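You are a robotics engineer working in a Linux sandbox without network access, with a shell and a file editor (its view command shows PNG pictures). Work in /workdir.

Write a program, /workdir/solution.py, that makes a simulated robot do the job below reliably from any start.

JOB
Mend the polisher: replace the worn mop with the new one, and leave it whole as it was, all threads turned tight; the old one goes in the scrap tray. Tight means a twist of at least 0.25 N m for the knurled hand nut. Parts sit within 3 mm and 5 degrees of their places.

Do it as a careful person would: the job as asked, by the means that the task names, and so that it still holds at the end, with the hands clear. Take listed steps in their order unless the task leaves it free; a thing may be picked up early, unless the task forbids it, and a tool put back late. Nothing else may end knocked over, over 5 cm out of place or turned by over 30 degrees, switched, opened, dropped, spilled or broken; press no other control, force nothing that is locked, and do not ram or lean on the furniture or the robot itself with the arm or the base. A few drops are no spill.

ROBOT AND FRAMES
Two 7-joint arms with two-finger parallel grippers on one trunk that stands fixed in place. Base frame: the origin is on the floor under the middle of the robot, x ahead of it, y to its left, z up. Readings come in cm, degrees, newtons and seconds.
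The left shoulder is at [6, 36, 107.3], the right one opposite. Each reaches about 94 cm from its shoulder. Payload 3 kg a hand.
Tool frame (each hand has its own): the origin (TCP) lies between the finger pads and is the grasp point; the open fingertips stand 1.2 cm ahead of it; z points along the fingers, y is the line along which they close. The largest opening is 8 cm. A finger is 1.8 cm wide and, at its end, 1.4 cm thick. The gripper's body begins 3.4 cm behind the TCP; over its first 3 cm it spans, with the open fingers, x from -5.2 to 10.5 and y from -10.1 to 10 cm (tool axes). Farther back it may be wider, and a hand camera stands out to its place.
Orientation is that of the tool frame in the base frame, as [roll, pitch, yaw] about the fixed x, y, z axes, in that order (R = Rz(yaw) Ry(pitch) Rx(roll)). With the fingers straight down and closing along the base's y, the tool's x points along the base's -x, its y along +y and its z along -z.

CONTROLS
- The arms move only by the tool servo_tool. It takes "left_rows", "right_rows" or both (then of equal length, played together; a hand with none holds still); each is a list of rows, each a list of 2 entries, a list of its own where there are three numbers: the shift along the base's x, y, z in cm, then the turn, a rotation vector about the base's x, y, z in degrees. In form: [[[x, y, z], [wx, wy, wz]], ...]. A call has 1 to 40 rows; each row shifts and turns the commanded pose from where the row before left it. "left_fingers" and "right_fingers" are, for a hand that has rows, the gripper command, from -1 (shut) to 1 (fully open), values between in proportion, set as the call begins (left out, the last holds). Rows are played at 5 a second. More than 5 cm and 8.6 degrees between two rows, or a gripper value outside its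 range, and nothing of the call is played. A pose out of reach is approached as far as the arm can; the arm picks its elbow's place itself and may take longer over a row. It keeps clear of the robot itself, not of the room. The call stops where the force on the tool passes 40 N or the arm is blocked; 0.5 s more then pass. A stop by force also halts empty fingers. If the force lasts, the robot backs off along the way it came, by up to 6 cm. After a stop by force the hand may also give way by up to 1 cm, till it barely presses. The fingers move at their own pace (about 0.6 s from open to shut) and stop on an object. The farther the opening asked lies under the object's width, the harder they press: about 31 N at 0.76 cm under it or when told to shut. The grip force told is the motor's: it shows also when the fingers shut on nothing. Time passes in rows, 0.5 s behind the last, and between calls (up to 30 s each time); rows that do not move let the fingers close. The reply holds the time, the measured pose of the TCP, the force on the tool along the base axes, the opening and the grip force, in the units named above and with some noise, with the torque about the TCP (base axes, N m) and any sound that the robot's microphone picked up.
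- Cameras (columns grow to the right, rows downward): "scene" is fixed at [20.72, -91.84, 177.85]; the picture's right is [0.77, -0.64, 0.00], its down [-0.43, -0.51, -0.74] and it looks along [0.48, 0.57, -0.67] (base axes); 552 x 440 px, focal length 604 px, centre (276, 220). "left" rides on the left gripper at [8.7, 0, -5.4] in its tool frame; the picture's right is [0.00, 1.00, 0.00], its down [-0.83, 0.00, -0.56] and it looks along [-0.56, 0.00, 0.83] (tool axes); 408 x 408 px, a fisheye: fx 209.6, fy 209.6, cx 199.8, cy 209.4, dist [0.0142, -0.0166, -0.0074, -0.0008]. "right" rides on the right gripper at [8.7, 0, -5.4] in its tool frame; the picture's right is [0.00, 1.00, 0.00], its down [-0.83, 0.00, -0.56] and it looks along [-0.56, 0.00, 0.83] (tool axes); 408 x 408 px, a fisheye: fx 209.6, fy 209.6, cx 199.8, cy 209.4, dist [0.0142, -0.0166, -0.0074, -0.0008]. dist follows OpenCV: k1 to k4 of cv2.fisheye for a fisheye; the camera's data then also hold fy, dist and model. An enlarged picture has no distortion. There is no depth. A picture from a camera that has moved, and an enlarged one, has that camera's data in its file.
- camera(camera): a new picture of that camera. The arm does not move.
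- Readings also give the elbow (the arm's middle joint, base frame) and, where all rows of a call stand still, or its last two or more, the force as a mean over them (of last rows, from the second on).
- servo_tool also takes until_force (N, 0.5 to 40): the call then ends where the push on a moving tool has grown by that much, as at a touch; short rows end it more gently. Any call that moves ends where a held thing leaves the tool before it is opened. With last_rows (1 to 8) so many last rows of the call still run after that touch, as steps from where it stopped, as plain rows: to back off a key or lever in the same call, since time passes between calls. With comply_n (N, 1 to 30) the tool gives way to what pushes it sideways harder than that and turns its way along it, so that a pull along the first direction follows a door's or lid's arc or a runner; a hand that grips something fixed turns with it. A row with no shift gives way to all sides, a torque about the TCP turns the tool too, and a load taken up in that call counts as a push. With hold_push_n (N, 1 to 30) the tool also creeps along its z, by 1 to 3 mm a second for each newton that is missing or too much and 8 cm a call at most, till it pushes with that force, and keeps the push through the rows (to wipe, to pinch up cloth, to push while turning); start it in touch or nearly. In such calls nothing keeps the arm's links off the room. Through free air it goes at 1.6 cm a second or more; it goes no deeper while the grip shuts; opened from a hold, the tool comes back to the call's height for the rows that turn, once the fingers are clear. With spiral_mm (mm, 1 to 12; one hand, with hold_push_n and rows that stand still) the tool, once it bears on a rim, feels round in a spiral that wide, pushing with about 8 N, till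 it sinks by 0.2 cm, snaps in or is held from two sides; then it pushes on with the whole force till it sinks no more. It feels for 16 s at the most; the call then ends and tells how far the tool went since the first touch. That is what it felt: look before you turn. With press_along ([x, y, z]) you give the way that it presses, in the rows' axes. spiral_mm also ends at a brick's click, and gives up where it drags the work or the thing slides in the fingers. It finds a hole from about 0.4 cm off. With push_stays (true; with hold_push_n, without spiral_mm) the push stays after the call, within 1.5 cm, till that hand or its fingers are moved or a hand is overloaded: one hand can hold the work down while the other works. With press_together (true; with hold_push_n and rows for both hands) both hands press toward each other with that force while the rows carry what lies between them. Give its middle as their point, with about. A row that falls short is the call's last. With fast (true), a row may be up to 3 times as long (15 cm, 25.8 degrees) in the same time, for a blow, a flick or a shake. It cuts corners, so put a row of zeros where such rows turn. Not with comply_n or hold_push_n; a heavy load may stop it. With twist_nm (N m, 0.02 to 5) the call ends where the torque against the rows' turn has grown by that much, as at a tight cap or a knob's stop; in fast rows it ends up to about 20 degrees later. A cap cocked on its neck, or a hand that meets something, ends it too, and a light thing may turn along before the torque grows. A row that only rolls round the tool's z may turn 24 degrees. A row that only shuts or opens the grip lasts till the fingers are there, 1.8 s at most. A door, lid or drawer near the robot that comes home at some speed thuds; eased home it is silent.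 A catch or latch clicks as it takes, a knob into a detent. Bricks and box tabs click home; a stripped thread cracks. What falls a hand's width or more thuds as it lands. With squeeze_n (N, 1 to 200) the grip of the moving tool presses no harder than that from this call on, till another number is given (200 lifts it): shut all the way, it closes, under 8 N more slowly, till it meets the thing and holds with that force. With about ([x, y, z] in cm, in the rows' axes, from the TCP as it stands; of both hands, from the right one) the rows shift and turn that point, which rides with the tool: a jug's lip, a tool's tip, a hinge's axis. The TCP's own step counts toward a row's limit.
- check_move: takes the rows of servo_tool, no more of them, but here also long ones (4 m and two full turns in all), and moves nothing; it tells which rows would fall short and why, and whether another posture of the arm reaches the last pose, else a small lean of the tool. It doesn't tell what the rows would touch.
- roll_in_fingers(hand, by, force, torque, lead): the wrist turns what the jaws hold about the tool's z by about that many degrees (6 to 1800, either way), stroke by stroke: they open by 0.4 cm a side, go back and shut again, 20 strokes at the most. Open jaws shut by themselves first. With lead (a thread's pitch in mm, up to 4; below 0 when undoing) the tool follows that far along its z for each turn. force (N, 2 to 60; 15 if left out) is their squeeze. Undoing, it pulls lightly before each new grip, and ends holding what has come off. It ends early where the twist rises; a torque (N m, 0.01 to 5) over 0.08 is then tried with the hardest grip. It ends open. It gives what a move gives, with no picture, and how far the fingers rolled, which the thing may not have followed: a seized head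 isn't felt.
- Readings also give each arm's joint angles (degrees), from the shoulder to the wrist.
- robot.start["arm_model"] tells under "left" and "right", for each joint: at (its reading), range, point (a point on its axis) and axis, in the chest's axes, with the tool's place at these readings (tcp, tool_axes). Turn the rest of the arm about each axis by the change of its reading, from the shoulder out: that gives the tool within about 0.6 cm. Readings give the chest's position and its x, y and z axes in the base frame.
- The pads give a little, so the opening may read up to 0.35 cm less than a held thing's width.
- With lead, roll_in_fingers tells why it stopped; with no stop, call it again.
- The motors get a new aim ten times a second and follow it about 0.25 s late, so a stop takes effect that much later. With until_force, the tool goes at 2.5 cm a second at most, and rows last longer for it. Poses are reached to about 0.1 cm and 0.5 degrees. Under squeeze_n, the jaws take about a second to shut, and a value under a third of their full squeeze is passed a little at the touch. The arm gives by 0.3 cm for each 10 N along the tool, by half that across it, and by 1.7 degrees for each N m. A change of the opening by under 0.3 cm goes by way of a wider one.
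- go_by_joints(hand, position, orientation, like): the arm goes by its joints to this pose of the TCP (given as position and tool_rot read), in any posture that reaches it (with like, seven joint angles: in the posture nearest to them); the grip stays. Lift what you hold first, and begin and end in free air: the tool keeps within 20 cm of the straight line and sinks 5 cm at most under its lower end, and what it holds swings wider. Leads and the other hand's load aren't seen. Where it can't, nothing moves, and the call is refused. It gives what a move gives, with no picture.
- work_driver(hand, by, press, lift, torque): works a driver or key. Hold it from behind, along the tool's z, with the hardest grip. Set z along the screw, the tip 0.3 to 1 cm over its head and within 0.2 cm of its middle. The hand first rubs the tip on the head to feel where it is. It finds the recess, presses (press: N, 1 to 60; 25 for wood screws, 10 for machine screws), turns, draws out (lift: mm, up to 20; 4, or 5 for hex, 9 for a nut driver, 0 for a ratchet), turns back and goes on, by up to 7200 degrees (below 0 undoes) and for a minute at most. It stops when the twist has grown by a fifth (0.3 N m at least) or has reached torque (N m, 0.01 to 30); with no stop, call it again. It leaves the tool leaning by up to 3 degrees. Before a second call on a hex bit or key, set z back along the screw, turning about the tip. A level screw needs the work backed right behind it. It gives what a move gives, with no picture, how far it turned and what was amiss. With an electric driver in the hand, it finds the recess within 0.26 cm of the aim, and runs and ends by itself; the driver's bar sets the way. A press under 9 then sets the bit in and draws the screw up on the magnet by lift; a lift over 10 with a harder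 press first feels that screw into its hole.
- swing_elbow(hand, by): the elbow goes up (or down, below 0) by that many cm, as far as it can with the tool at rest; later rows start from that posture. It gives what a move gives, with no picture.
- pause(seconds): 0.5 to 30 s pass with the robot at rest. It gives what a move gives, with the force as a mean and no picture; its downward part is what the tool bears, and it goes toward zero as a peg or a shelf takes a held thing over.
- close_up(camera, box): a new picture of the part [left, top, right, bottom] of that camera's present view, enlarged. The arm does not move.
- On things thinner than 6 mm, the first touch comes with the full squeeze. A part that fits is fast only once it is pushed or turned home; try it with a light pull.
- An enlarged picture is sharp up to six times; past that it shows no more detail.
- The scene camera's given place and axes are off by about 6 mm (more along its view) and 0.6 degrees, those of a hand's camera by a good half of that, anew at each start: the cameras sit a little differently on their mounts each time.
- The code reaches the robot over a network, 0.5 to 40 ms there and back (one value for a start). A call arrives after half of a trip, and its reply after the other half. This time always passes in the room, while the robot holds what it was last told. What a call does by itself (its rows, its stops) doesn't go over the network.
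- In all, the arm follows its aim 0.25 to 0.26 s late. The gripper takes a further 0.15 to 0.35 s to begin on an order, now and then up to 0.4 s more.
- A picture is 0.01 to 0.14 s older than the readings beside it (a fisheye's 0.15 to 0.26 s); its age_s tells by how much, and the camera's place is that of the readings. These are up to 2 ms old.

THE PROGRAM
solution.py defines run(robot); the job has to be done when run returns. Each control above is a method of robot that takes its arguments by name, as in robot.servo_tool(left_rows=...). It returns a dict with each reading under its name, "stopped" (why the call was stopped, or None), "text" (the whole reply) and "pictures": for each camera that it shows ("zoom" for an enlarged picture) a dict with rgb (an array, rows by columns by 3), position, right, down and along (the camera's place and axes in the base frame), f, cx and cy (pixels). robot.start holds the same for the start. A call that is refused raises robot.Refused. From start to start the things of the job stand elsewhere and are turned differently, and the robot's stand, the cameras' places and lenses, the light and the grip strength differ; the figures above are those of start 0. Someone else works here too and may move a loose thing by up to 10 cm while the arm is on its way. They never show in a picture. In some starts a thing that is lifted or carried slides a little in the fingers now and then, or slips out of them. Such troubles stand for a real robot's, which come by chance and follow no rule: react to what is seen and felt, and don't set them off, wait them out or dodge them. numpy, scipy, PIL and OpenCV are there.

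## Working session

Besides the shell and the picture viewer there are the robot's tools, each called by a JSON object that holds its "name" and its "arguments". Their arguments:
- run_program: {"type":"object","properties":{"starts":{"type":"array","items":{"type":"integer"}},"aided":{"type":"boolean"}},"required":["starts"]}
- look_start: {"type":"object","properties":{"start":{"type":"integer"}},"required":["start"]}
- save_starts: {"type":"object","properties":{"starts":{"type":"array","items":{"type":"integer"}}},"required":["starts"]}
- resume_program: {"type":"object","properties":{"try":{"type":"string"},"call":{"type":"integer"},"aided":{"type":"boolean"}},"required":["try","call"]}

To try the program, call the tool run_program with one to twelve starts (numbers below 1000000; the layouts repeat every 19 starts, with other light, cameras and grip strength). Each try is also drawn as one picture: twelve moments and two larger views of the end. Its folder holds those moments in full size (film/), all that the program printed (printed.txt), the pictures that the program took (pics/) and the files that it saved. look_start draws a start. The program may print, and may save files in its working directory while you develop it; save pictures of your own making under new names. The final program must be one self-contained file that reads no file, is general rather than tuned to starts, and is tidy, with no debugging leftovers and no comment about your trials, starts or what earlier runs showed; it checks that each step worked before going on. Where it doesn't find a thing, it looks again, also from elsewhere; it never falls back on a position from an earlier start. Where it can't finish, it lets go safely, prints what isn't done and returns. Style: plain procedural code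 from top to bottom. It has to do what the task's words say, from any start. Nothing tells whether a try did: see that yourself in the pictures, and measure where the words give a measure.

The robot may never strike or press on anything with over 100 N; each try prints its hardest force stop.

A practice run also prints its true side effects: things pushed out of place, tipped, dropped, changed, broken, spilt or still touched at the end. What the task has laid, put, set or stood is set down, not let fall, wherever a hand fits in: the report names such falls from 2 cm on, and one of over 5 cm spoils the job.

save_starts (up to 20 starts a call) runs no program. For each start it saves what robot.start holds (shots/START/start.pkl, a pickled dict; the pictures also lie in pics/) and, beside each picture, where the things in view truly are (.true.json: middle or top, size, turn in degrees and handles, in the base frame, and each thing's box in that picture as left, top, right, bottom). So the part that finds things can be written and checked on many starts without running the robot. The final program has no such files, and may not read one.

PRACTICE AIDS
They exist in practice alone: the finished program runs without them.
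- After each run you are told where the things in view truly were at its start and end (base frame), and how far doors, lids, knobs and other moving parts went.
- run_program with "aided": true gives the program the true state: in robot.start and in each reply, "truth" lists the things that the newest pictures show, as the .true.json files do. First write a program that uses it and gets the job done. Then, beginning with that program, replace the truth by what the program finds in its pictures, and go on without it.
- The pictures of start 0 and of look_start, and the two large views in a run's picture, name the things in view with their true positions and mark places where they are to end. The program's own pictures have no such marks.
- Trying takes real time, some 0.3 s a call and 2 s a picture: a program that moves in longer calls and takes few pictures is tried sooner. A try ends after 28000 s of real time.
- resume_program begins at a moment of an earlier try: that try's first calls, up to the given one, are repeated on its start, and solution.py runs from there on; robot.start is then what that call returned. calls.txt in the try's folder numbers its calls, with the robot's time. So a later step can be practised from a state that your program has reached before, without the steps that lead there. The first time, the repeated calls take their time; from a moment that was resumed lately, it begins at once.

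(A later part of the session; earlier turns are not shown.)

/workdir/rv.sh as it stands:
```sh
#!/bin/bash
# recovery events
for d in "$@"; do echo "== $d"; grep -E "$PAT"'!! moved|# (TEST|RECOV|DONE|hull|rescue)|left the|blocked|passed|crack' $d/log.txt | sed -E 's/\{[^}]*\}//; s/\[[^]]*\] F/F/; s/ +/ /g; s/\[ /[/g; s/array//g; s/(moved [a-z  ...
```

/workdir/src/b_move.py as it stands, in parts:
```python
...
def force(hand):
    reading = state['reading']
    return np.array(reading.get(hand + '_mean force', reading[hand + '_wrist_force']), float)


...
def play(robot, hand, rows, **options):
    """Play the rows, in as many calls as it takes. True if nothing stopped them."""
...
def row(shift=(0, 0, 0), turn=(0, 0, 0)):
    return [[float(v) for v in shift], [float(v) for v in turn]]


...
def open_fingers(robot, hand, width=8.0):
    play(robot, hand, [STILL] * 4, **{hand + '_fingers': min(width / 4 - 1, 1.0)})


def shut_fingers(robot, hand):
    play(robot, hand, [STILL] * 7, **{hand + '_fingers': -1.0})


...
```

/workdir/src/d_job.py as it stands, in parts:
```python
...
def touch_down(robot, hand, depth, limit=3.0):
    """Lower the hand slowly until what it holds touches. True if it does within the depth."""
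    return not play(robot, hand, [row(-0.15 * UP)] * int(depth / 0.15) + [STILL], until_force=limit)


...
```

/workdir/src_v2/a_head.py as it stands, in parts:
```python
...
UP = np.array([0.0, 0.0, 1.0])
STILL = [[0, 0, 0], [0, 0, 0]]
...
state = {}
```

{"name": "run_program", "arguments": {"starts": [100,101,102,103,104,105,106,107,108,109,110,111], "aided": true}}

```text
start 100: the program ran to its end; ended at 1245 s after 602 calls; force stops 0; side effects: none; picture: runs/024_start100/film.png
truly, at the start (base frame, cm): new mop middle [79.5, -35.8, 75.6], turned -87.0 degrees; cotton mop middle [78.5, -14.0, 86.8], turned -90.0 degrees; clamp flange middle [78.5, -14.0, 89.0], turned -90.0 degrees; knurled hand nut middle [78.5, -14.0, 90.5], turned -90.0 degrees; end cap middle [78.5, -14.0, 92.4], turned -90.0 degrees; worn mop middle [78.5, -14.0, 81.6], turned -90.0 degrees; scrap tray top [84.5, 28.0, 74.4], turned -90.0 degrees
truly, at the end (base frame, cm): clamp flange middle [78.5, -14.0, 79.4], turned -90.0 degrees; new mop middle [78.5, -14.0, 81.6], turned -90.0 degrees; spacer middle [78.5, -14.0, 84.2], turned -80.0 degrees; cotton mop middle [78.5, -14.0, 86.8], turned -89.0 degrees; clamp flange middle [78.5, -14.0, 89.0], turned -118.0 degrees; knurled hand nut middle [78.5, -14.0, 90.5], turned -125.0 degrees; end cap middle [78.5, -14.0, 92.4], turned -91.0 degrees; worn mop middle [84.8, 28.5, 76.0], turned -76.0 degrees; scrap tray top [84.5, 28.0, 74.4], turned -90.0 degrees
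The polisher is mended.

start 101: the program ran to its end; ended at 1183 s after 515 calls; force stops 0; side effects: none; picture: runs/024_start101/film.png
truly, at the start (base frame, cm): new mop middle [84.0, -43.5, 75.6], turned -153.0 degrees; cotton mop middle [78.5, -19.0, 86.8], turned -90.0 degrees; clamp flange middle [78.5, -19.0, 89.0], turned -90.0 degrees; knurled hand nut middle [78.5, -19.0, 90.5], turned -90.0 degrees; end cap middle [78.5, -19.0, 92.4], turned -90.0 degrees; worn mop middle [78.5, -19.0, 81.6], turned -90.0 degrees; scrap tray top [84.5, 23.0, 74.4], turned -90.0 degrees
truly, at the end (base frame, cm): clamp flange middle [78.5, -19.0, 79.4], turned -90.0 degrees; new mop middle [78.5, -19.0, 81.6], turned -134.0 degrees; cotton mop middle [78.5, -19.0, 86.8], turned -91.0 degrees; clamp flange middle [78.5, -19.1, 89.0], turned -91.0 degrees; knurled hand nut middle [78.5, -19.0, 90.5], turned -134.0 degrees; end cap middle [78.5, -19.0, 92.4], turned -90.0 degrees; worn mop middle [85.2, 22.7, 76.0], turned -66.0 degrees; scrap tray top [84.5, 23.0, 74.4], turned -90.0 degrees
The polisher is mended.

start 102: the program ran to its end; ended at 1272 s after 652 calls; force stops 0; side effects: none; picture: runs/024_start102/film.png
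truly, at the start (base frame, cm): new mop middle [81.4, -31.8, 75.6], turned -49.0 degrees; cotton mop middle [78.5, -14.0, 86.8], turned -90.0 degrees; clamp flange middle [78.5, -14.0, 89.0], turned -90.0 degrees; knurled hand nut middle [78.5, -14.0, 90.5], turned -90.0 degrees; end cap middle [78.5, -14.0, 92.4], turned -90.0 degrees; worn mop middle [78.5, -14.0, 81.6], turned -90.0 degrees; scrap tray top [84.5, 28.0, 74.4], turned -90.0 degrees
truly, at the end (base frame, cm): clamp flange middle [78.5, -14.0, 79.4], turned -90.0 degrees; new mop middle [78.5, -14.0, 81.6], turned -35.0 degrees; spacer middle [78.5, -14.0, 84.2], turned -90.0 degrees; cotton mop middle [78.4, -14.0, 86.8], turned -90.0 degrees; clamp flange middle [78.5, -14.0, 89.0], turned -115.0 degrees; knurled hand nut middle [78.5, -14.0, 90.5], turned -132.0 degrees; end cap middle [78.5, -14.0, 92.4], turned -90.0 degrees; worn mop middle [84.7, 27.6, 76.0], turned -77.0 degrees; scrap tray top [84.5, 28.0, 74.4], turned -90.0 degrees
The polisher is mended.

start 103: the program ran to its end; ended at 1152 s after 516 calls; force stops 0; side effects: none; picture: runs/024_start103/film.png
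truly, at the start (base frame, cm): new mop middle [81.4, -37.2, 75.6], turned -83.0 degrees; cotton mop middle [78.5, -19.0, 86.8], turned -90.0 degrees; clamp flange middle [78.5, -19.0, 89.0], turned -90.0 degrees; knurled hand nut middle [78.5, -19.0, 90.5], turned -90.0 degrees; end cap middle [78.5, -19.0, 92.4], turned -90.0 degrees; worn mop middle [78.5, -19.0, 81.6], turned -90.0 degrees; scrap tray top [84.5, 23.0, 74.4], turned -90.0 degrees
truly, at the end (base frame, cm): clamp flange middle [78.5, -19.0, 79.4], turned -90.0 degrees; new mop middle [78.5, -19.0, 81.6], turned -68.0 degrees; spacer middle [78.5, -19.0, 84.2], turned -91.0 degrees; cotton mop middle [78.4, -19.0, 86.8], turned -91.0 degrees; clamp flange middle [78.6, -19.0, 89.0], turned -91.0 degrees; knurled hand nut middle [78.5, -19.0, 90.5], turned -127.0 degrees; end cap middle [78.5, -19.0, 92.4], turned -90.0 degrees; worn mop middle [84.7, 22.6, 76.0], turned -67.0 degrees; scrap tray top [84.5, 23.0, 74.4], turned -90.0 degrees
The polisher is mended.

start 104: the program ran to its end; ended at 1391 s after 725 calls; force stops 0; side effects: none; picture: runs/024_start104/film.png
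truly, at the start (base frame, cm): new mop middle [89.5, -33.8, 75.6], turned -14.0 degrees; cotton mop middle [78.5, -19.0, 86.8], turned -90.0 degrees; clamp flange middle [78.5, -19.0, 89.0], turned -90.0 degrees; knurled hand nut middle [78.5, -19.0, 90.5], turned -90.0 degrees; end cap middle [78.5, -19.0, 92.4], turned -90.0 degrees; worn mop middle [78.5, -19.0, 81.6], turned -90.0 degrees; scrap tray top [84.5, 23.0, 74.4], turned -90.0 degrees
truly, at the end (base frame, cm): clamp flange middle [78.4, -19.0, 79.4], turned -91.0 degrees; new mop middle [78.4, -19.0, 81.6], turned -2.0 degrees; spacer middle [78.5, -19.1, 84.2], turned -91.0 degrees; cotton mop middle [78.5, -19.0, 86.8], turned -92.0 degrees; clamp flange middle [78.5, -19.0, 89.0], turned -96.0 degrees; knurled hand nut middle [78.5, -19.0, 90.5], turned -128.0 degrees; end cap middle [78.5, -19.0, 92.4], turned -90.0 degrees; worn mop middle [84.6, 22.8, 76.0], turned -65.0 degrees; scrap tray top [84.5, 23.0, 74.4], turned -90.0 degrees
The polisher is mended.

start 105: the program ran to its end; ended at 1220 s after 601 calls; force stops 0; side effects: none; picture: runs/024_start105/film.png
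truly, at the start (base frame, cm): new mop middle [71.2, -34.2, 75.6], turned -20.0 degrees; cotton mop middle [78.5, -19.0, 86.8], turned -90.0 degrees; clamp flange middle [78.5, -19.0, 89.0], turned -90.0 degrees; knurled hand nut middle [78.5, -19.0, 90.5], turned -90.0 degrees; end cap middle [78.5, -19.0, 92.4], turned -90.0 degrees; worn mop middle [78.5, -19.0, 81.6], turned -90.0 degrees; scrap tray top [84.5, 23.0, 74.4], turned -90.0 degrees
truly, at the end (base frame, cm): clamp flange middle [78.5, -19.0, 79.4], turned -90.0 degrees; new mop middle [78.5, -19.0, 81.6], turned -7.0 degrees; spacer middle [78.5, -19.0, 84.2], turned -70.0 degrees; cotton mop middle [78.4, -19.0, 86.8], turned -92.0 degrees; clamp flange middle [78.5, -19.0, 89.0], turned -68.0 degrees; knurled hand nut middle [78.5, -19.0, 90.5], turned -127.0 degrees; end cap middle [78.5, -19.0, 92.4], turned -90.0 degrees; worn mop middle [84.6, 22.7, 76.0], turned -68.0 degrees; scrap tray top [84.5, 23.0, 74.4], turned -90.0 degrees
The polisher is mended.

start 106: the program ran to its end; ended at 1191 s after 549 calls; force stops 0; side effects: none; picture: runs/024_start106/film.png
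truly, at the start (base frame, cm): new mop middle [64.4, -17.7, 75.6], turned -174.0 degrees; cotton mop middle [78.5, -14.0, 86.8], turned -90.0 degrees; clamp flange middle [78.5, -14.0, 89.0], turned -90.0 degrees; knurled hand nut middle [78.5, -14.0, 90.5], turned -90.0 degrees; end cap middle [78.5, -14.0, 92.4], turned -90.0 degrees; worn mop middle [78.5, -14.0, 81.6], turned -90.0 degrees; scrap tray top [84.5, 28.0, 74.4], turned -90.0 degrees
truly, at the end (base frame, cm): clamp flange middle [78.5, -14.0, 79.4], turned -90.0 degrees; new mop middle [78.5, -14.0, 81.6], turned -175.0 degrees; spacer middle [78.5, -14.0, 84.2], turned -90.0 degrees; cotton mop middle [78.5, -14.1, 86.8], turned -89.0 degrees; clamp flange middle [78.5, -14.1, 89.0], turned -121.0 degrees; knurled hand nut middle [78.5, -14.0, 90.5], turned 168.0 degrees; end cap middle [78.5, -14.0, 92.6], turned -30.0 degrees; worn mop middle [85.0, 27.8, 76.0], turned -77.0 degrees; scrap tray top [84.5, 28.0, 74.4], turned -90.0 degrees
The polisher is mended.

start 107: the program ran to its end; ended at 1250 s after 598 calls; force stops 0; side effects: none; picture: runs/024_start107/film.png
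truly, at the start (base frame, cm): new mop middle [91.8, -36.4, 75.6], turned -52.0 degrees; cotton mop middle [78.5, -19.0, 86.8], turned -90.0 degrees; clamp flange middle [78.5, -19.0, 89.0], turned -90.0 degrees; knurled hand nut middle [78.5, -19.0, 90.5], turned -90.0 degrees; end cap middle [78.5, -19.0, 92.4], turned -90.0 degrees; worn mop middle [78.5, -19.0, 81.6], turned -90.0 degrees; scrap tray top [84.5, 23.0, 74.4], turned -90.0 degrees
truly, at the end (base frame, cm): clamp flange middle [78.6, -19.0, 79.4], turned -90.0 degrees; new mop middle [78.5, -19.1, 81.6], turned -30.0 degrees; spacer middle [78.6, -19.0, 84.2], turned -92.0 degrees; cotton mop middle [78.5, -19.0, 86.8], turned -92.0 degrees; clamp flange middle [78.5, -19.0, 89.0], turned -91.0 degrees; knurled hand nut middle [78.5, -19.0, 90.5], turned -128.0 degrees; end cap middle [78.5, -19.0, 92.4], turned -96.0 degrees; worn mop middle [84.7, 22.9, 76.0], turned -67.0 degrees; scrap tray top [84.5, 23.0, 74.4], turned -90.0 degrees
The polisher is mended.

start 108: the program ran to its end; ended at 1209 s after 589 calls; force stops 0; side effects: none; picture: runs/024_start108/film.png
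truly, at the start (base frame, cm): new mop middle [83.2, -37.9, 75.6], turned -21.0 degrees; cotton mop middle [78.5, -19.0, 86.8], turned -90.0 degrees; clamp flange middle [78.5, -19.0, 89.0], turned -90.0 degrees; knurled hand nut middle [78.5, -19.0, 90.5], turned -90.0 degrees; end cap middle [78.5, -19.0, 92.4], turned -90.0 degrees; worn mop middle [78.5, -19.0, 81.6], turned -90.0 degrees; scrap tray top [84.5, 23.0, 74.4], turned -90.0 degrees
truly, at the end (base frame, cm): clamp flange middle [78.4, -19.0, 79.4], turned -91.0 degrees; new mop middle [78.5, -19.0, 81.6], turned -6.0 degrees; spacer middle [78.5, -19.1, 84.2], turned -91.0 degrees; cotton mop middle [78.5, -19.0, 86.8], turned -90.0 degrees; clamp flange middle [78.5, -18.9, 89.0], turned -90.0 degrees; knurled hand nut middle [78.5, -19.0, 90.5], turned -129.0 degrees; end cap middle [78.5, -19.0, 92.4], turned -90.0 degrees; worn mop middle [84.8, 22.5, 76.0], turned -68.0 degrees; scrap tray top [84.5, 23.0, 74.4], turned -90.0 degrees
The polisher is mended.

start 109: the program ran to its end; ended at 1222 s after 592 calls; force stops 0; side effects: none; picture: runs/024_start109/film.png
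truly, at the start (base frame, cm): new mop middle [76.6, -48.3, 75.6], turned -12.0 degrees; cotton mop middle [78.5, -19.0, 86.8], turned -90.0 degrees; clamp flange middle [78.5, -19.0, 89.0], turned -90.0 degrees; knurled hand nut middle [78.5, -19.0, 90.5], turned -90.0 degrees; end cap middle [78.5, -19.0, 92.4], turned -90.0 degrees; worn mop middle [78.5, -19.0, 81.6], turned -90.0 degrees; scrap tray top [84.5, 23.0, 74.4], turned -90.0 degrees
truly, at the end (base frame, cm): clamp flange middle [78.5, -19.0, 79.4], turned -91.0 degrees; new mop middle [78.5, -19.0, 81.6], turned 41.0 degrees; cotton mop middle [78.6, -19.0, 86.8], turned -92.0 degrees; clamp flange middle [78.5, -19.0, 89.0], turned -90.0 degrees; knurled hand nut middle [78.5, -19.0, 90.5], turned -129.0 degrees; end cap middle [78.5, -19.0, 92.4], turned -89.0 degrees; worn mop middle [84.9, 22.5, 76.0], turned -68.0 degrees; scrap tray top [84.5, 23.0, 74.4], turned -90.0 degrees
The polisher is mended.

start 110: the program ran to its end; ended at 1359 s after 745 calls; force stops 0; side effects: none; picture: runs/024_start110/film.png
truly, at the start (base frame, cm): new mop middle [82.6, -44.5, 75.6], turned 0.0 degrees; cotton mop middle [78.5, -19.0, 86.8], turned -90.0 degrees; clamp flange middle [78.5, -19.0, 89.0], turned -90.0 degrees; knurled hand nut middle [78.5, -19.0, 90.5], turned -90.0 degrees; end cap middle [78.5, -19.0, 92.4], turned -90.0 degrees; worn mop middle [78.5, -19.0, 81.6], turned -90.0 degrees; scrap tray top [84.5, 23.0, 74.4], turned -90.0 degrees
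truly, at the end (base frame, cm): clamp flange middle [78.5, -19.0, 79.4], turned -90.0 degrees; new mop middle [78.5, -19.0, 81.6], turned 20.0 degrees; cotton mop middle [78.5, -19.0, 86.8], turned -91.0 degrees; clamp flange middle [78.6, -19.0, 89.0], turned -90.0 degrees; knurled hand nut middle [78.5, -19.0, 90.5], turned -127.0 degrees; end cap middle [78.5, -19.0, 92.6], turned -89.0 degrees; worn mop middle [84.9, 22.9, 76.0], turned -67.0 degrees; scrap tray top [84.5, 23.0, 74.4], turned -90.0 degrees
The polisher is mended.

start 111: the program ran to its end; ended at 1217 s after 552 calls; force stops 0; side effects: none; picture: runs/024_start111/film.png
truly, at the start (base frame, cm): new mop middle [82.1, -34.6, 75.6], turned -44.0 degrees; cotton mop middle [78.5, -19.0, 86.8], turned -90.0 degrees; clamp flange middle [78.5, -19.0, 89.0], turned -90.0 degrees; knurled hand nut middle [78.5, -19.0, 90.5], turned -90.0 degrees; end cap middle [78.5, -19.0, 92.4], turned -90.0 degrees; worn mop middle [78.5, -19.0, 81.6], turned -90.0 degrees; scrap tray top [84.5, 23.0, 74.4], turned -90.0 degrees
truly, at the end (base frame, cm): clamp flange middle [78.5, -19.0, 79.4], turned -90.0 degrees; new mop middle [78.5, -19.0, 81.6], turned -32.0 degrees; spacer middle [78.4, -19.0, 84.2], turned -91.0 degrees; cotton mop middle [78.5, -19.0, 86.8], turned -91.0 degrees; clamp flange middle [78.6, -19.0, 89.0], turned -90.0 degrees; knurled hand nut middle [78.5, -19.0, 90.5], turned -136.0 degrees; end cap middle [78.5, -19.0, 92.4], turned -90.0 degrees; worn mop middle [84.9, 22.4, 76.0], turned -66.0 degrees; scrap tray top [84.5, 23.0, 74.4], turned -90.0 degrees
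The polisher is mended.
```

```bash
cd /workdir && grep -c 'fell short' runs/024_*/log.txt | tr '\n' ' '; for s in 106 110 103; do echo == $s; tac runs/024_start$s/log.txt | sed '/# held end cap/q' | tac | sed -E "s/\[-?1[78][0-9.]*, [^]]*\] F/F/; s/q7 [-0-9.]+//; s/Tz [-0-9.]+//" | cut -c1-170 | grep -v -E "camera|close_up" | head -24; done
```

```text
runs/024_start100/log.txt:1 runs/024_start101/log.txt:1 runs/024_start102/log.txt:1 runs/024_start103/log.txt:1 runs/024_start104/log.txt:1 runs/024_start105/log.txt:1 runs/024_start106/log.txt:1 runs/024_start107/log.txt:1 runs/024_start108/log.txt:1 runs/024_start109/log.txt:1 runs/024_start110/log.txt:1 runs/024_start111/log.txt:1 == 106
# held end cap [0. 0. 0.]
532 r 1164.6 [78.5, -14.02, 94.51] F [0.18, -0.04, 0.04]  w 2.14 42.1  {'rows': 6, 'until_force': 5} 
533 r 1166.3 [78.41, -14.16, 94.58] F [-0.1, -0.06, -0.01]  w 2.14 42.2  {'rows': 6, 'until_force': 5} 
534 r 1167.8 [78.43, -14.08, 94.19] F [0.02, -0.02, -0.07]  w 2.14 41.8  {'rows': 5, 'until_force': 6} 
535 r 1169.3 [78.43, -14.09, 93.73] F [0.09, 0.04, 0.17]  w 2.14 41.7  {'rows': 5, 'until_force': 6} 
536 r 1172.7 [78.46, -14.0, 92.99] F [-2.2, 1.1, 0.4]  w 2.14 42.0  {'rows': 14, 'until_force': 20} stopped in row 14 (right hand): the force on the tool changed by as mu
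537 r 1173.8 [78.46, -14.0, 92.99] F [-2.87, 0.66, 1.44]  w 2.14 41.5  {'rows': 3} 
538 r 1174.9 [78.46, -14.0, 92.99] F [-2.59, 1.04, -2.02]  w 2.14 42.3  {'rows': 3} 
539 r 1176.0 [78.46, -14.0, 92.99] F [-2.42, 1.03, -2.19]  w 2.14 42.0  {'rows': 3} 
540 r 1177.3 [78.47, -14.01, 93.4] F [0.59, 1.02, -3.29]  w 2.14 41.8  {'rows': 3}  heard: pop
541 r 1179.4 [78.48, -14.0, 93.42] F [0.08, 0.27, 0.0]  w 7.99 0.1  {'rows': 4, 'fingers': 1.0} 
   !! moved end cap [ 78.5 -14.   92.9] -> [ 78.5 -14.   92.6] tilt 0 yaw -30.0
542 r 1182.2 [78.45, -13.96, 98.39] F [-0.1, -0.7, -0.3]  w 7.99 0.1  {'rows': 7, 'until_force': 10} 
# measure end cap [ 78.62 -14.16  91.51] [ 0.13 -0.02  0.  ] 0.56 0.99
544 r 1183.5 [78.45, -13.96, 98.38] F [0.1, -0.1, -0.15]  w 7.99 0.0  {'rows': 4, 'fingers': 1.0} 
545 r 1184.8 [78.53, -13.9, 109.85] F [0.3, -0.1, 0.0]  w 7.99 0.1  {'rows': 4} 
546 r 1187.8 [44.75, -36.45, 110.16] F [-0.2, -0.3, -0.4]  w 7.99 0.1  {'rows': 12} 
547 r 1188.7 [45.08, -35.9, 110.07] F [0.2, 0.0, -0.3]  w 7.99 0.1  {'rows': 2} 
548 r 1189.6 [45.04, -35.89, 109.96] F [0.3, -0.1, -0.3]  w 7.99 0.0  {'rows': 2} 
549 l 1190.9 [45.04, 36.0, 110.05] F [-0.21, 0.15, 0.06]  w 7.99 0.1  {'rows': 4, 'fingers': 1.0} 
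== 110
# held end cap [0. 0. 0.]
719 r 1322.0 [78.4, -18.95, 94.52] F [0.05, 0.25, -0.18]  w 2.12 34.1  {'rows': 6, 'until_force': 5} 
720 r 1323.5 [78.41, -18.96, 94.11] F [-0.19, -0.1, 0.3]  w 2.12 33.5  {'rows': 5, 'until_force': 6} 
721 r 1325.1 [78.5, -18.97, 93.69] F [-0.11, -0.02, 0.18]  w 2.12 34.0  {'rows': 5, 'until_force': 6} 
722 r 1328.4 [78.4, -19.01, 92.89] F [-8.4, -2.1, 17.8]  w 2.12 33.9  {'rows': 14, 'until_force': 20}  heard: snap
723 r 1329.5 [78.4, -19.01, 92.89] F [-6.76, -1.87, 16.02]  w 2.12 34.2  {'rows': 3} 
724 r 1330.6 [78.4, -19.01, 92.89] F [-6.29, -1.69, 14.67]  w 2.12 34.1  {'rows': 3} 
725 r 1331.8 [78.4, -19.01, 92.89] F [-5.43, -1.47, 12.89]  w 2.12 34.0  {'rows': 3} 
726 r 1332.9 [78.4, -19.01, 92.89] F [-5.31, -1.43, 12.7]  w 2.12 34.1  {'rows': 3} 
727 r 1334.0 [78.4, -19.01, 92.89] F [-4.34, -1.24, 10.35]  w 2.12 33.9  {'rows': 3} 
728 r 1335.1 [78.4, -19.01, 92.89] F [-4.31, -1.23, 9.72]  w 2.12 34.2  {'rows': 3} 
729 r 1336.3 [78.4, -19.01, 92.9] F [-5.77, -2.59, 8.3]  w 2.12 33.5  {'rows': 3} 
730 r 1337.4 [78.4, -19.01, 92.9] F [-5.06, -2.54, 7.02]  w 2.12 34.3  {'rows': 3} 
731 r 1338.5 [78.4, -19.01, 92.9] F [-7.64, -1.78, 5.68]  w 2.12 34.4  {'rows': 3} 
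732 r 1339.6 [78.41, -19.01, 92.9] F [-7.19, -2.13, 4.3]  w 2.12 34.2  {'rows': 3} 
733 r 1340.8 [78.41, -19.01, 92.9] F [-2.34, -1.72, 1.12]  w 2.12 34.2  {'rows': 3} 
734 r 1341.9 [78.41, -19.01, 92.9] F [-2.65, -1.93, 1.04]  w 2.12 33.7  {'rows': 3} 
735 r 1343.0 [78.41, -19.01, 92.9] F [-0.04, -0.21, -2.2]  w 2.12 34.4  {'rows': 3} 
736 r 1344.1 [78.41, -19.01, 92.9] F [0.17, 0.14, -6.7]  w 2.12 33.9  {'rows': 3} 
737 r 1346.8 [78.41, -19.0, 92.91] F [-0.17, -0.22, 0.36]  w 7.97 0.0  {'rows': 4, 'fingers': 1.0} 
738 r 1349.7 [78.49, -18.96, 98.73] F [-0.3, 0.3, -0.5]  w 7.97 0.0  {'rows': 7, 'until_force': 10} 
# measure end cap [ 78.45 -18.97  91.49] [0.08 0.04 0.  ] 0.57 0.98
740 r 1351.1 [78.49, -18.96, 98.72] F [0.15, -0.04, -0.17]  w 7.97 0.0  {'rows': 4, 'fingers': 1.0} 
741 r 1352.4 [78.47, -18.98, 110.19] F [0.9, -0.6, 0.9]  w 7.97 0.0  {'rows': 4} 
== 103
# held end cap [0. 0. 0.]
500 r 1127.2 [78.27, -19.04, 94.6] F [0.11, 0.0, 0.01]  w 2.14 32.4  {'rows': 6, 'until_force': 5} 
501 r 1129.0 [78.41, -19.09, 94.48] F [-0.07, 0.06, -0.26]  w 2.14 33.2  {'rows': 6, 'until_force': 5} 
502 r 1130.5 [78.4, -19.0, 94.09] F [-0.13, -0.27, -0.22]  w 2.14 33.2  {'rows': 5, 'until_force': 6} 
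503 r 1132.0 [78.43, -19.03, 93.81] F [0.15, -0.07, -0.12]  w 2.14 33.7  {'rows': 5, 'until_force': 6} 
504 r 1135.4 [78.34, -19.0, 93.05] F [-2.2, 0.8, 2.8]  w 2.14 32.5  {'rows': 14, 'until_force': 20} stopped in row 14 (right hand): the force on the tool changed by as mu
505 r 1136.5 [78.34, -19.0, 93.05] F [-2.99, 0.61, 1.19]  w 2.14 33.5  {'rows': 3} 
506 r 1137.6 [78.34, -19.0, 93.06] F [0.44, 0.35, -1.75]  w 2.14 33.0  {'rows': 3} 
507 r 1138.7 [78.34, -19.0, 93.06] F [-1.86, -1.94, -3.96]  w 2.14 33.0  {'rows': 3} 
508 r 1141.0 [78.36, -18.99, 93.08] F [-0.17, 0.03, -0.27]  w 7.99 0.0  {'rows': 4, 'fingers': 1.0} 
509 r 1144.0 [78.38, -18.95, 98.82] F [-0.3, 0.4, 0.6]  w 7.99 0.1  {'rows': 7, 'until_force': 10} 
# measure end cap [ 78.33 -19.08  91.58] [-0.03 -0.03  0.  ] 0.58 0.97
511 r 1145.3 [78.38, -18.96, 98.8] F [0.13, -0.12, -0.12]  w 7.99 0.0  {'rows': 4, 'fingers': 1.0} 
512 r 1146.6 [78.34, -18.98, 110.05] F [-0.3, 0.1, 1.5]  w 7.99 0.1  {'rows': 4} 
513 r 1149.3 [45.1, -35.96, 109.99] F [-0.4, 0.8, 0.0]  w 7.99 0.0  {'rows': 11} 
514 r 1150.3 [45.05, -36.01, 110.0] F [-0.3, 0.4, 0.4]  w 7.99 0.1  {'rows': 2} 
515 r 1151.2 [44.97, -35.95, 110.02] F [-0.2, -0.1, -0.1]  w 7.99 0.0  {'rows': 2} 
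516 l 1152.5 [45.0, 35.94, 109.99] F [0.06, -0.05, -0.29]  w 8.02 0.1  {'rows': 4, 'fingers': 1.0} 
```

```bash
cd /workdir && for d in runs/024_*; do echo $d $(grep -h -E '# twist|# nut' $d/log.txt | awk '{printf "%s|", $0} END {print ""}' | sed 's/# twist//g' | cut -c1-500); done; ./rv.sh runs/024_* | grep -v '^==' | head -20
```

```text
runs/024_start100 # nut [-0.07 0.06 0.02]| 4 0.02| 7 0.16| 4 0.15| 4 0.1| 4 0.14| 4 0.07| 4 0.04| 4 -0.2| 4 -0.14| 5 0.16| 12 0.32| 12 0.37|
runs/024_start101 # nut [0.02 0.15 0.17]| 12 0.39|
runs/024_start102 # nut [ 0.07 -0.01 0.08]| 12 0.27| 12 0.25| 12 0.18| 5 0.15| 6 0.17| 4 0.12| 5 0.11| 4 0.14| 4 -0.01| 4 -0.03| 4 -0.16| 4 -0.12| 4 0.07| 12 0.22| 12 0.35|
runs/024_start103 # nut [ 0.07 0.02 -0.03]| 12 0.21| 12 0.35|
runs/024_start104 # nut [ 0. -0.06 0.14]| 12 0.18| 4 0.13| 8 0.15| 4 0.06| 7 0.12| 4 -0.16| 4 0.12| 5 0.16| 4 -0.15| 4 0.02| 4 -0.05| 12 0.38|
runs/024_start105 # nut [-0.05 0.02 0.21]| 12 0.19| 11 0.16| 4 0.09| 4 0.09| 4 0.07| 4 0.1| 4 -0.1| 4 -0.05| 4 -0.18| 4 -0.15| 9 0.12| 12 0.3| 12 0.45|
runs/024_start106 # nut [ 0.05 0.17 -0.05]| 12 0.44|
runs/024_start107 # nut [-0.03 0.11 0.27]| 4 0.16| 8 0.14| 4 0.16| 4 0.14| 4 0.03| 4 0.14| 4 0.07| 4 -0.06| 4 -0.03| 4 -0.06| 4 0.02| 4 0.15| 12 0.25| 12 0.34|
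runs/024_start108 # nut [-0.02 -0.08 -0.08]| 12 0.22| 12 0.21| 4 0.14| 6 0.11| 4 0.01| 4 0.07| 4 -0.01| 4 -0.04| 4 -0.24| 4 -0.15| 4 0.03| 12 0.15| 12 0.38|
runs/024_start109 # nut [ 0.06 0.05 -0.03]| 12 0.25| 8 0.15| 5 0.14| 4 0.16| 7 0.15| 4 0.1| 4 0.03| 4 0.09| 4 -0.05| 4 -0.11| 4 -0.01| 4 0.07| 12 0.38|
runs/024_start110 # nut [ 0.03 -0.04 0.19]| 12 0.32| 4 0.14| 4 0.17| 4 0.09| 4 -0.04| 4 -0.03| 4 -0.09| 4 -0.07| 4 -0.41| 4 0.08| 12 0.26| 12 0.29| 12 0.28| 12 0.22| 5 0.16| 12 0.18| 4 0.14| 5 0.15| 12 0.21| 12 0.14| 4 0.13| 4 0.16| 4 0.08| 4 0.0| 4 -0.06| 4 -0.21| 4 -0.13| 4 -0.29| 4 -0.01| 12 0.34|
runs/024_start111 # nut [ 0.05 -0.15 -0.02]| 5 0.16| 12 0.38|
 !! moved clamp flange  [73.5 -35.2 74.6] tilt 0
 !! moved end cap  [62.5 -29.8 74.9] tilt 0
# hull end cap [62.49 -29.7 74.9 -0.12] 0 0.03
197 r 506.3 [72.45, 2.43, 81.54]: the held thing left the tool
 !! moved worn mop  [72.2 3.1 75.6] tilt 0
263 l 593.8 [72.31, 3.24, 84.96]: the held thing left the tool
 !! moved worn mop  [72.2 3.2 75.6] tilt 0
307 l 648.0 [72.07, 3.14, 85.15]: the held thing left the tool
 !! moved knurled hand nut  [66.1 -9.1 74.9] tilt 0
# hull hand nut [65.74 -9.04 74.36 -0.08] 0 0.05
 !! moved end cap  [71. -34.8 74.9] tilt 0
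# hull end cap [70.89 -34.87 75.09 -0.01] 0 0.02
 !! moved end cap  [78.5 -14. 92.6] tilt 0
 !! moved new mop  [92. -36.6 75.6] tilt 0
 !! moved clamp flange  [78.5 -19. 89. ] tilt 0
# hull spacer [78.64 -18.86 84.13 0.14] 0 0.03
```

```bash
cd /workdir && for d in runs/024_* runs/023_start{1,5,6,7,8,9,16,24}; do echo "$d: $(tac $d/log.txt | sed '/# held end cap/q' | tac | sed -n "/until_force': 20/,/fingers/p" | python3 -c "
import sys,re
o=[]
for l in sys.stdin:
    m=re.match(r'\d+ r [\d.]+ \[[^]]*, ([\d.]+)\] \[[^]]*\] F \[[^]]*, ([-\d.]+)\]',l)
    if m: o.append(m[1][1:]+':'+str(round(float(m[2])))+('S' if 'stopped' in l else '')+(' <'+l.split('heard:')[1].strip()+'>' if 'heard' in l else ''))
print(' '.join(o))")"; done; grep -h -B1 'heard' runs/024_start10[0-4]/log.txt | sed -E "s/\[-?1[78][0-9.]*, [^]]*\] F/F/; s/q7 [-0-9.]+//; s/Tz [-0-9.]+//; s/stopped in.*heard/STOP heard/" | cut -c1-150 | head -30
```

```text
runs/024_start100: 2.91:0S <snap> 2.91:-1 2.91:-2 2.91:-3 2.9:0
runs/024_start101: 2.97:17 <snap> 2.98:16 2.97:14 2.97:14 2.97:13 2.97:10 2.97:8 2.97:7 2.98:5 2.98:4 2.98:3 2.98:1 2.98:0 2.98:-4 2.98:0
runs/024_start102: 2.97:0S <snap> 2.97:-1 2.98:-2 2.98:-6 2.99:0
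runs/024_start103: 3.05:3S <snap> 3.05:1 3.06:-2 3.06:-4 3.08:0
runs/024_start104: 2.93:2S <snap> 2.93:0 2.93:-5 2.94:0
runs/024_start105: 2.98:20 <snap> 2.98:18 2.98:16 2.98:14 2.98:12 2.98:11 2.98:9 2.98:8 2.98:6 2.98:5 2.98:3 2.98:1 2.98:0 2.99:-2 2.99:-3 2.99:0
runs/024_start106: 2.99:0S <snap> 2.99:1 2.99:-2 2.99:-2 3.4:-3 <pop> 3.42:0
runs/024_start107: 2.98:0S <snap> 2.98:1 2.98:-3 3.14:-1
runs/024_start108: 2.95:2S <snap> 2.95:1 2.95:-1 2.95:-3 2.98:0
runs/024_start109: 2.97:4S <snap> 2.97:1 2.97:2 2.97:0 2.97:-2 2.97:-3 2.97:0
runs/024_start110: 2.89:18 <snap> 2.89:16 2.89:15 2.89:13 2.89:13 2.89:10 2.89:10 2.9:8 2.9:7 2.9:6 2.9:4 2.9:1 2.9:1 2.9:-2 2.9:-7 2.91:0
runs/024_start111: 2.89:3S <snap> 2.89:2 2.89:0 2.89:-4 2.9:0
runs/023_start1: 3.0:0S <snap> 3.0:0 3.0:-1 3.0:-2 3.0:-4 3.01:0
runs/023_start5: 2.94:0S <snap> 2.94:1 2.94:-4 2.97:0
runs/023_start6: 3.05:4S <snap> 3.05:1 3.06:0 3.06:-2 3.06:-5 3.07:0
runs/023_start7: 3.02:0S <snap> 3.02:-1 3.02:-4 3.05:0
runs/023_start8: 2.87:18 <snap> 2.87:16 2.87:16 2.87:15 2.87:13 2.87:10 2.87:10 2.87:8 2.87:6 2.87:5 2.87:3 2.87:2 2.87:0 2.88:-1 2.88:-2 2.88:-4 2.89:0
runs/023_start9: 2.94:2S <snap> 2.94:2 2.94:-3 2.97:0
runs/023_start16: 2.93:2S <snap> 2.93:1 2.93:0 2.93:-2 2.93:-3 2.93:0
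runs/023_start24: 2.96:2S <snap> 2.97:0 2.97:-4 2.98:0
46 r 63.3 [78.55, -14.0, 92.94] F [0.02, -0.02, -0.01]  w 2.12 31.8  {'rows': 7, 'fingers': -1.0} 
47 r 66.6 [78.59, -14.04, 95.65] F [0.21, 0.04, 0.15]  w 2.12 31.5  {'rows': 14, 'until_force': 25}  heard: pop
--
589 r 1224.9 [78.77, -14.03, 93.67] F [-0.1, -0.05, -0.13]  w 2.13 32.0  {'rows': 5, 'until_force': 6} 
590 r 1227.7 [78.73, -14.01, 92.91] F [-4.2, 0.7, 0.1]  w 2.13 32.0  {'rows': 14, 'until_force': 20} STOP heard: snap
--
46 r 62.7 [78.45, -18.99, 92.94] F [0.8, 2.52, 0.3]  w 2.15 38.5  {'rows': 7, 'fingers': -1.0} 
47 r 66.1 [78.42, -19.11, 95.69] F [-0.14, -0.13, -0.54]  w 2.15 38.9  {'rows': 14, 'until_force': 25}  heard: pop
--
492 r 1150.7 [78.45, -19.11, 93.76] F [0.15, 0.51, 0.26]  w 2.11 38.8  {'rows': 5, 'until_force': 6} 
493 r 1154.0 [78.45, -19.0, 92.97] F [-7.8, 0.9, 17.3]  w 2.11 39.3  {'rows': 14, 'until_force': 20}  heard: snap
--
46 r 62.0 [78.42, -14.01, 92.98] F [-1.59, -2.03, 0.4]  w 2.13 29.9  {'rows': 7, 'fingers': -1.0} 
47 r 65.3 [78.29, -14.06, 95.75] F [0.16, -0.11, 0.32]  w 2.13 29.6  {'rows': 14, 'until_force': 25}  heard: pop
--
639 r 1250.9 [78.4, -13.99, 93.66] F [0.19, -0.16, 0.22]  w 2.11 29.4  {'rows': 5, 'until_force': 6} 
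640 r 1253.8 [78.34, -14.01, 92.97] F [-3.8, 0.1, 0.5]  w 2.11 29.7  {'rows': 14, 'until_force': 20} STOP heard: snap
--
46 r 61.2 [78.37, -19.0, 93.05] F [0.09, 1.51, -0.01]  w 2.12 32.7  {'rows': 7, 'fingers': -1.0} 
47 r 64.6 [78.33, -19.1, 95.76] F [-0.19, -0.17, -0.15]  w 2.12 32.4  {'rows': 14, 'until_force': 25}  heard: pop
--
503 r 1132.0 [78.43, -19.03, 93.81] F [0.15, -0.07, -0.12]  w 2.14 33.7  {'rows': 5, 'until_force': 6} 
504 r 1135.4 [78.34, -19.0, 93.05] F [-2.2, 0.8, 2.8]  w 2.14 32.5  {'rows': 14, 'until_force': 20} STOP heard: snap
--
46 r 62.1 [78.32, -19.0, 93.03] F [-0.02, -1.21, 0.29]  w 2.1 32.1  {'rows': 7, 'fingers': -1.0} 
47 r 65.4 [78.39, -18.94, 95.79] F [0.25, 0.0, 0.14]  w 2.1 31.7  {'rows': 14, 'until_force': 25}  heard: pop
--
196 r 503.8 [71.95, 2.36, 98.56] F [-0.5, 0.0, -0.9]  w 3.44 32.0  {'rows': 13} 
197 r 506.3 [72.45, 2.43, 81.54] F [-0.6, 0.6, 0.0]  w 0.01 22.2  {'rows': 10} STOP heard: thud
--
```

```bash
cd /workdir && grep -h 'fell short' runs/024_*/log.txt | head -3; grep -B3 'fell short' runs/024_start100/log.txt | cut -c1-200; grep -h -o 'heard.*' runs/02[34]_*/log.txt | sort | uniq -c; grep -n 'end cap' runs/024_start110/log.txt | tail -5;  tail -5 runs/024_start110/calls.txt
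```

```text
# fell short [72.68  8.05 86.03] [72.72  8.05 88.19]
# fell short [72.54  2.94 86.06] [72.47  2.83 88.63]
# fell short [72.25  8.04 86.04] [72.23  7.95 88.17]
223 close_up left
# calibrate [71.93  8.16 74.42] 0.72
224 l 548.2 [72.72, 8.05, 88.19] [179.9, -0.1, -53.2] F [-0.5, -0.2, 0.4] Tz 0.02 w 8.0 0.0 q7 118.9 {'rows': 12} 
# fell short [72.68  8.05 86.03] [72.72  8.05 88.19]
     25 heard: pop
     20 heard: snap
     22 heard: thud
      1 heard: thud, thud
      1 heard: thud, thud, thud
812:# turn end cap [ 64.38 -26.93  73.99] [180.   0. 180.] 2.0
817:# measure end cap [ 64.33 -26.91  73.99] [-0.05  0.02  0.  ] 0.56 0.98
829:# measure end cap [ 78.51 -18.87  94.12] [0.13 0.12 0.  ] 0.61 0.93
830:# held end cap [0. 0. 0.]
852:# measure end cap [ 78.45 -18.97  91.49] [0.08 0.04 0.  ] 0.57 0.98
741 1352.4 s servo_tool
742 1355.3 s servo_tool
743 1356.3 s servo_tool
744 1357.2 s servo_tool
745 1358.5 s servo_tool
```

```bash
cd /workdir && cat > src/x5.py <<'E'

def trace(*a): pass
def run(robot):
    state.update({'reading': robot.start, 'held': {}})
    def show(tag):
        r = state['reading']
        cap = [(t['centre'], t.get('tilt'), t.get('foot_top_z')) for t in r.get('truth') or [] if t['name'] == 'end cap']
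        print(tag, r['right_position'], force('right'), r['right_grip_width'], cap, [l for l in r['text'].split('\n') if 'heard' in l], (r['stopped'] or '')[:30])
    show('start'); print([k for k in state['reading'] if 'left' not in k and 'right' not in k])
    for i in range(14):
        play(robot, 'right', [row(0.1 * UP), STILL, STILL]); show('pull')
    open_fingers(robot, 'right'); show('opened')
    play(robot, 'right', [STILL] * 5); show('wait')
    shut_fingers(robot, 'right'); show('shut')
    for k in range(3):
        touch_down(robot, 'right', 1.0, 20); show('push')
        if k == 0: print(state['reading']['text'][-900:], [k for k in state['reading'] if 'left' not in k and 'right' not in k])
        for i in range(30):
            play(robot, 'right', [row(0.05 * UP), STILL, STILL, STILL])
            if force('right')[2] < -1 or 'pop' in state['reading']['text']: show('pull')
            if 'pop' in state['reading']['text']: break
        touch_down(robot, 'right', 1.0, 3); show('touch')
    touch_down(robot, 'right', 1.0, 20); show('push')
    open_fingers(robot, 'right'); show('opened')
E
cat src/a_head.py src/b_move.py src/c_see.py src/d_job.py src/x5.py > solution.py; grep -B8 -A3 'fell short' runs/024_start100/log.txt | grep -E '^[0-9]+ l ' | cut -c1-120; python -c "
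import pickle
s=pickle.load(open('shots/0/start.pkl','rb')); print(s['arm_model']['left']['range'], s['arm_model']['left']['axis'][6])"
```

```text
219 l 541.7 [72.73, 8.06, 84.05] [-179.7, 0.0, 179.9] F [0.05, 0.12, 0.09] Tz 0.0 w 8.0 0.1 q7 25.3 {'rows': 2} 
221 l 544.9 [72.7, 7.99, 90.85] [179.7, -0.1, -100.0] F [0.3, 0.1, 0.1] Tz 0.01 w 8.0 0.1 q7 98.9 {'rows': 12} 
222 l 545.8 [72.7, 8.0, 90.84] [179.7, -0.1, -100.0] F [0.22, 0.01, -0.09] Tz -0.04 w 8.0 0.0 q7 98.9 {'rows': 2} 
224 l 548.2 [72.72, 8.05, 88.19] [179.9, -0.1, -53.2] F [-0.5, -0.2, 0.4] Tz 0.02 w 8.0 0.0 q7 118.9 {'rows': 12} 
225 l 549.1 [72.73, 8.11, 88.18] [179.9, -0.1, -53.3] F [-0.21, 0.03, 0.07] Tz 0.01 w 8.0 0.0 q7 118.9 {'rows': 2} 
[[-164.0, 164.0], [-99.0, 99.0], [-164.0, 164.0], [6.0, 174.0], [-164.0, 164.0], [-33.0, 179.0], [-209.0, 119.0]] [0.0, 0.0001, 1.0]
```

{"name": "resume_program", "arguments": {"try": "024_start110", "call": 722, "aided": true}}

```text
start 110: the program ran to its end; ended at 1450 s after 89 calls; force stops 0; side effects: none; picture: runs/025_start110/film.png
truly, at the start (base frame, cm): new mop middle [82.6, -44.5, 75.6], turned 0.0 degrees; cotton mop middle [78.5, -19.0, 86.8], turned -90.0 degrees; clamp flange middle [78.5, -19.0, 89.0], turned -90.0 degrees; knurled hand nut middle [78.5, -19.0, 90.5], turned -90.0 degrees; end cap middle [78.5, -19.0, 92.4], turned -90.0 degrees; worn mop middle [78.5, -19.0, 81.6], turned -90.0 degrees; scrap tray top [84.5, 23.0, 74.4], turned -90.0 degrees
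truly, at the end (base frame, cm): new mop middle [78.5, -19.0, 81.6], turned 20.0 degrees; cotton mop middle [78.5, -19.0, 86.8], turned -91.0 degrees; clamp flange middle [78.6, -19.0, 89.0], turned -90.0 degrees; knurled hand nut middle [78.5, -19.0, 90.5], turned -127.0 degrees; end cap middle [78.5, -19.0, 92.4], turned -90.0 degrees; worn mop middle [84.9, 22.9, 76.0], turned -67.0 degrees; scrap tray top [84.5, 23.0, 74.4], turned -90.0 degrees; leaflet middle [102.2, -11.1, 87.3], turned -82.0 degrees
[] 
pull [78.45, -19.0, 92.93] [-1.97 -1.65 -1.44] 2.14 [([78.5, -19.0, 92.4], 0, [91.5, 93.4])] [] 
pull [78.45, -19.0, 92.93] [-2.55 -1.92 -1.56] 2.14 [([78.5, -19.0, 92.4], 0, [91.5, 93.4])] [] 
pull [78.45, -19.0, 92.93] [ 0.26  0.01 -4.8 ] 2.14 [([78.5, -19.0, 92.4], 0, [91.5, 93.4])] [] 
pull [78.43, -18.94, 93.33] [-0.51  0.09 -2.59] 2.14 [([78.5, -18.9, 92.8], 0, [91.9, 93.8])] ['heard: pop'] 
touch [78.45, -18.97, 93.06] [-0.7 -0.8 -0.1] 2.14 [([78.5, -19.0, 92.6], 0, [91.6, 93.5])] [] stopped in row 3 (right hand):
push [78.46, -19.01, 92.93] [-6.3 -3.9 11.4] 2.14 [([78.5, -19.0, 92.4], 0, [91.5, 93.4])] ['heard: snap'] 
pull [78.45, -19.01, 92.93] [ 0.38 -0.2  -1.6 ] 2.14 [([78.5, -19.0, 92.4], 0, [91.5, 93.4])] [] 
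pull [78.45, -19.01, 92.93] [ 0.06  0.13 -2.59] 2.14 [([78.5, -19.0, 92.4], 0, [91.5, 93.4])] [] 
pull [78.45, -19.01, 92.93] [-0.18  0.24 -2.9 ] 2.14 [([78.5, -19.0, 92.4], 0, [91.5, 93.4])] [] 
pull [78.45, -19.01, 92.93] [-0.16  0.55 -2.89] 2.14 [([78.5, -19.0, 92.4], 0, [91.5, 93.4])] [] 
pull [78.45, -19.01, 92.93] [-0.18  0.21 -5.25] 2.14 [([78.5, -19.0, 92.4], 0, [91.5, 93.4])] [] 
pull [78.45, -19.01, 92.93] [-0.49  0.59 -5.92] 2.14 [([78.5, -19.0, 92.4], 0, [91.5, 93.4])] [] 
pull [78.45, -19.0, 93.28] [-0.28  0.23 -1.1 ] 2.14 [([78.5, -19.0, 92.8], 0, [91.8, 93.7])] ['heard: pop'] 
touch [78.41, -18.98, 93.05] [0.9 0.  0.8] 2.14 [([78.5, -19.0, 92.6], 0, [91.6, 93.5])] [] stopped in row 3 (right hand):
push [78.44, -18.99, 92.92] [-4.4 -1.  13.1] 2.14 [([78.5, -19.0, 92.4], 0, [91.5, 93.4])] ['heard: snap'] 
pull [78.45, -18.99, 92.92] [-0.18  0.23 -2.29] 2.14 [([78.5, -19.0, 92.4], 0, [91.5, 93.4])] [] 
pull [78.45, -18.99, 92.92] [ 1.32 -1.95 -4.39] 2.14 [([78.5, -19.0, 92.4], 0, [91.5, 93.4])] [] 
pull [78.45, -18.99, 92.92] [ 1.49 -2.28 -4.81] 2.14 [([78.5, -19.0, 92.4], 0, [91.5, 93.4])] [] 
pull [78.45, -18.99, 92.92] [-1.9  -2.03 -4.22] 2.14 [([78.5, -19.0, 92.4], 0, [91.5, 93.4])] [] 
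pull [78.45, -18.99, 92.92] [-1.58 -2.07 -6.43] 2.14 [([78.5, -19.0, 92.4], 0, [91.5, 93.4])] [] 
pull [78.5, -18.95, 93.44] [-2.23 -2.31 -0.77] 2.14 [([78.5, -19.0, 93.0], 0, [92.0, 93.9])] ['heard: pop'] 
touch [78.44, -18.96, 93.04] [-1.1 -0.9  0.3] 2.14 [([78.5, -19.0, 92.6], 0, [91.6, 93.5])] [] stopped in row 4 (right hand):
push [78.45, -18.99, 92.94] [-5.5 -1.9 13.9] 2.14 [([78.5, -19.0, 92.4], 0, [91.5, 93.4])] ['heard: snap'] 
opened [78.44, -18.98, 92.93] [ 0.05 -0.02  0.1 ] 7.99 [([78.5, -19.0, 92.4], 0, [91.5, 93.4])] []
```

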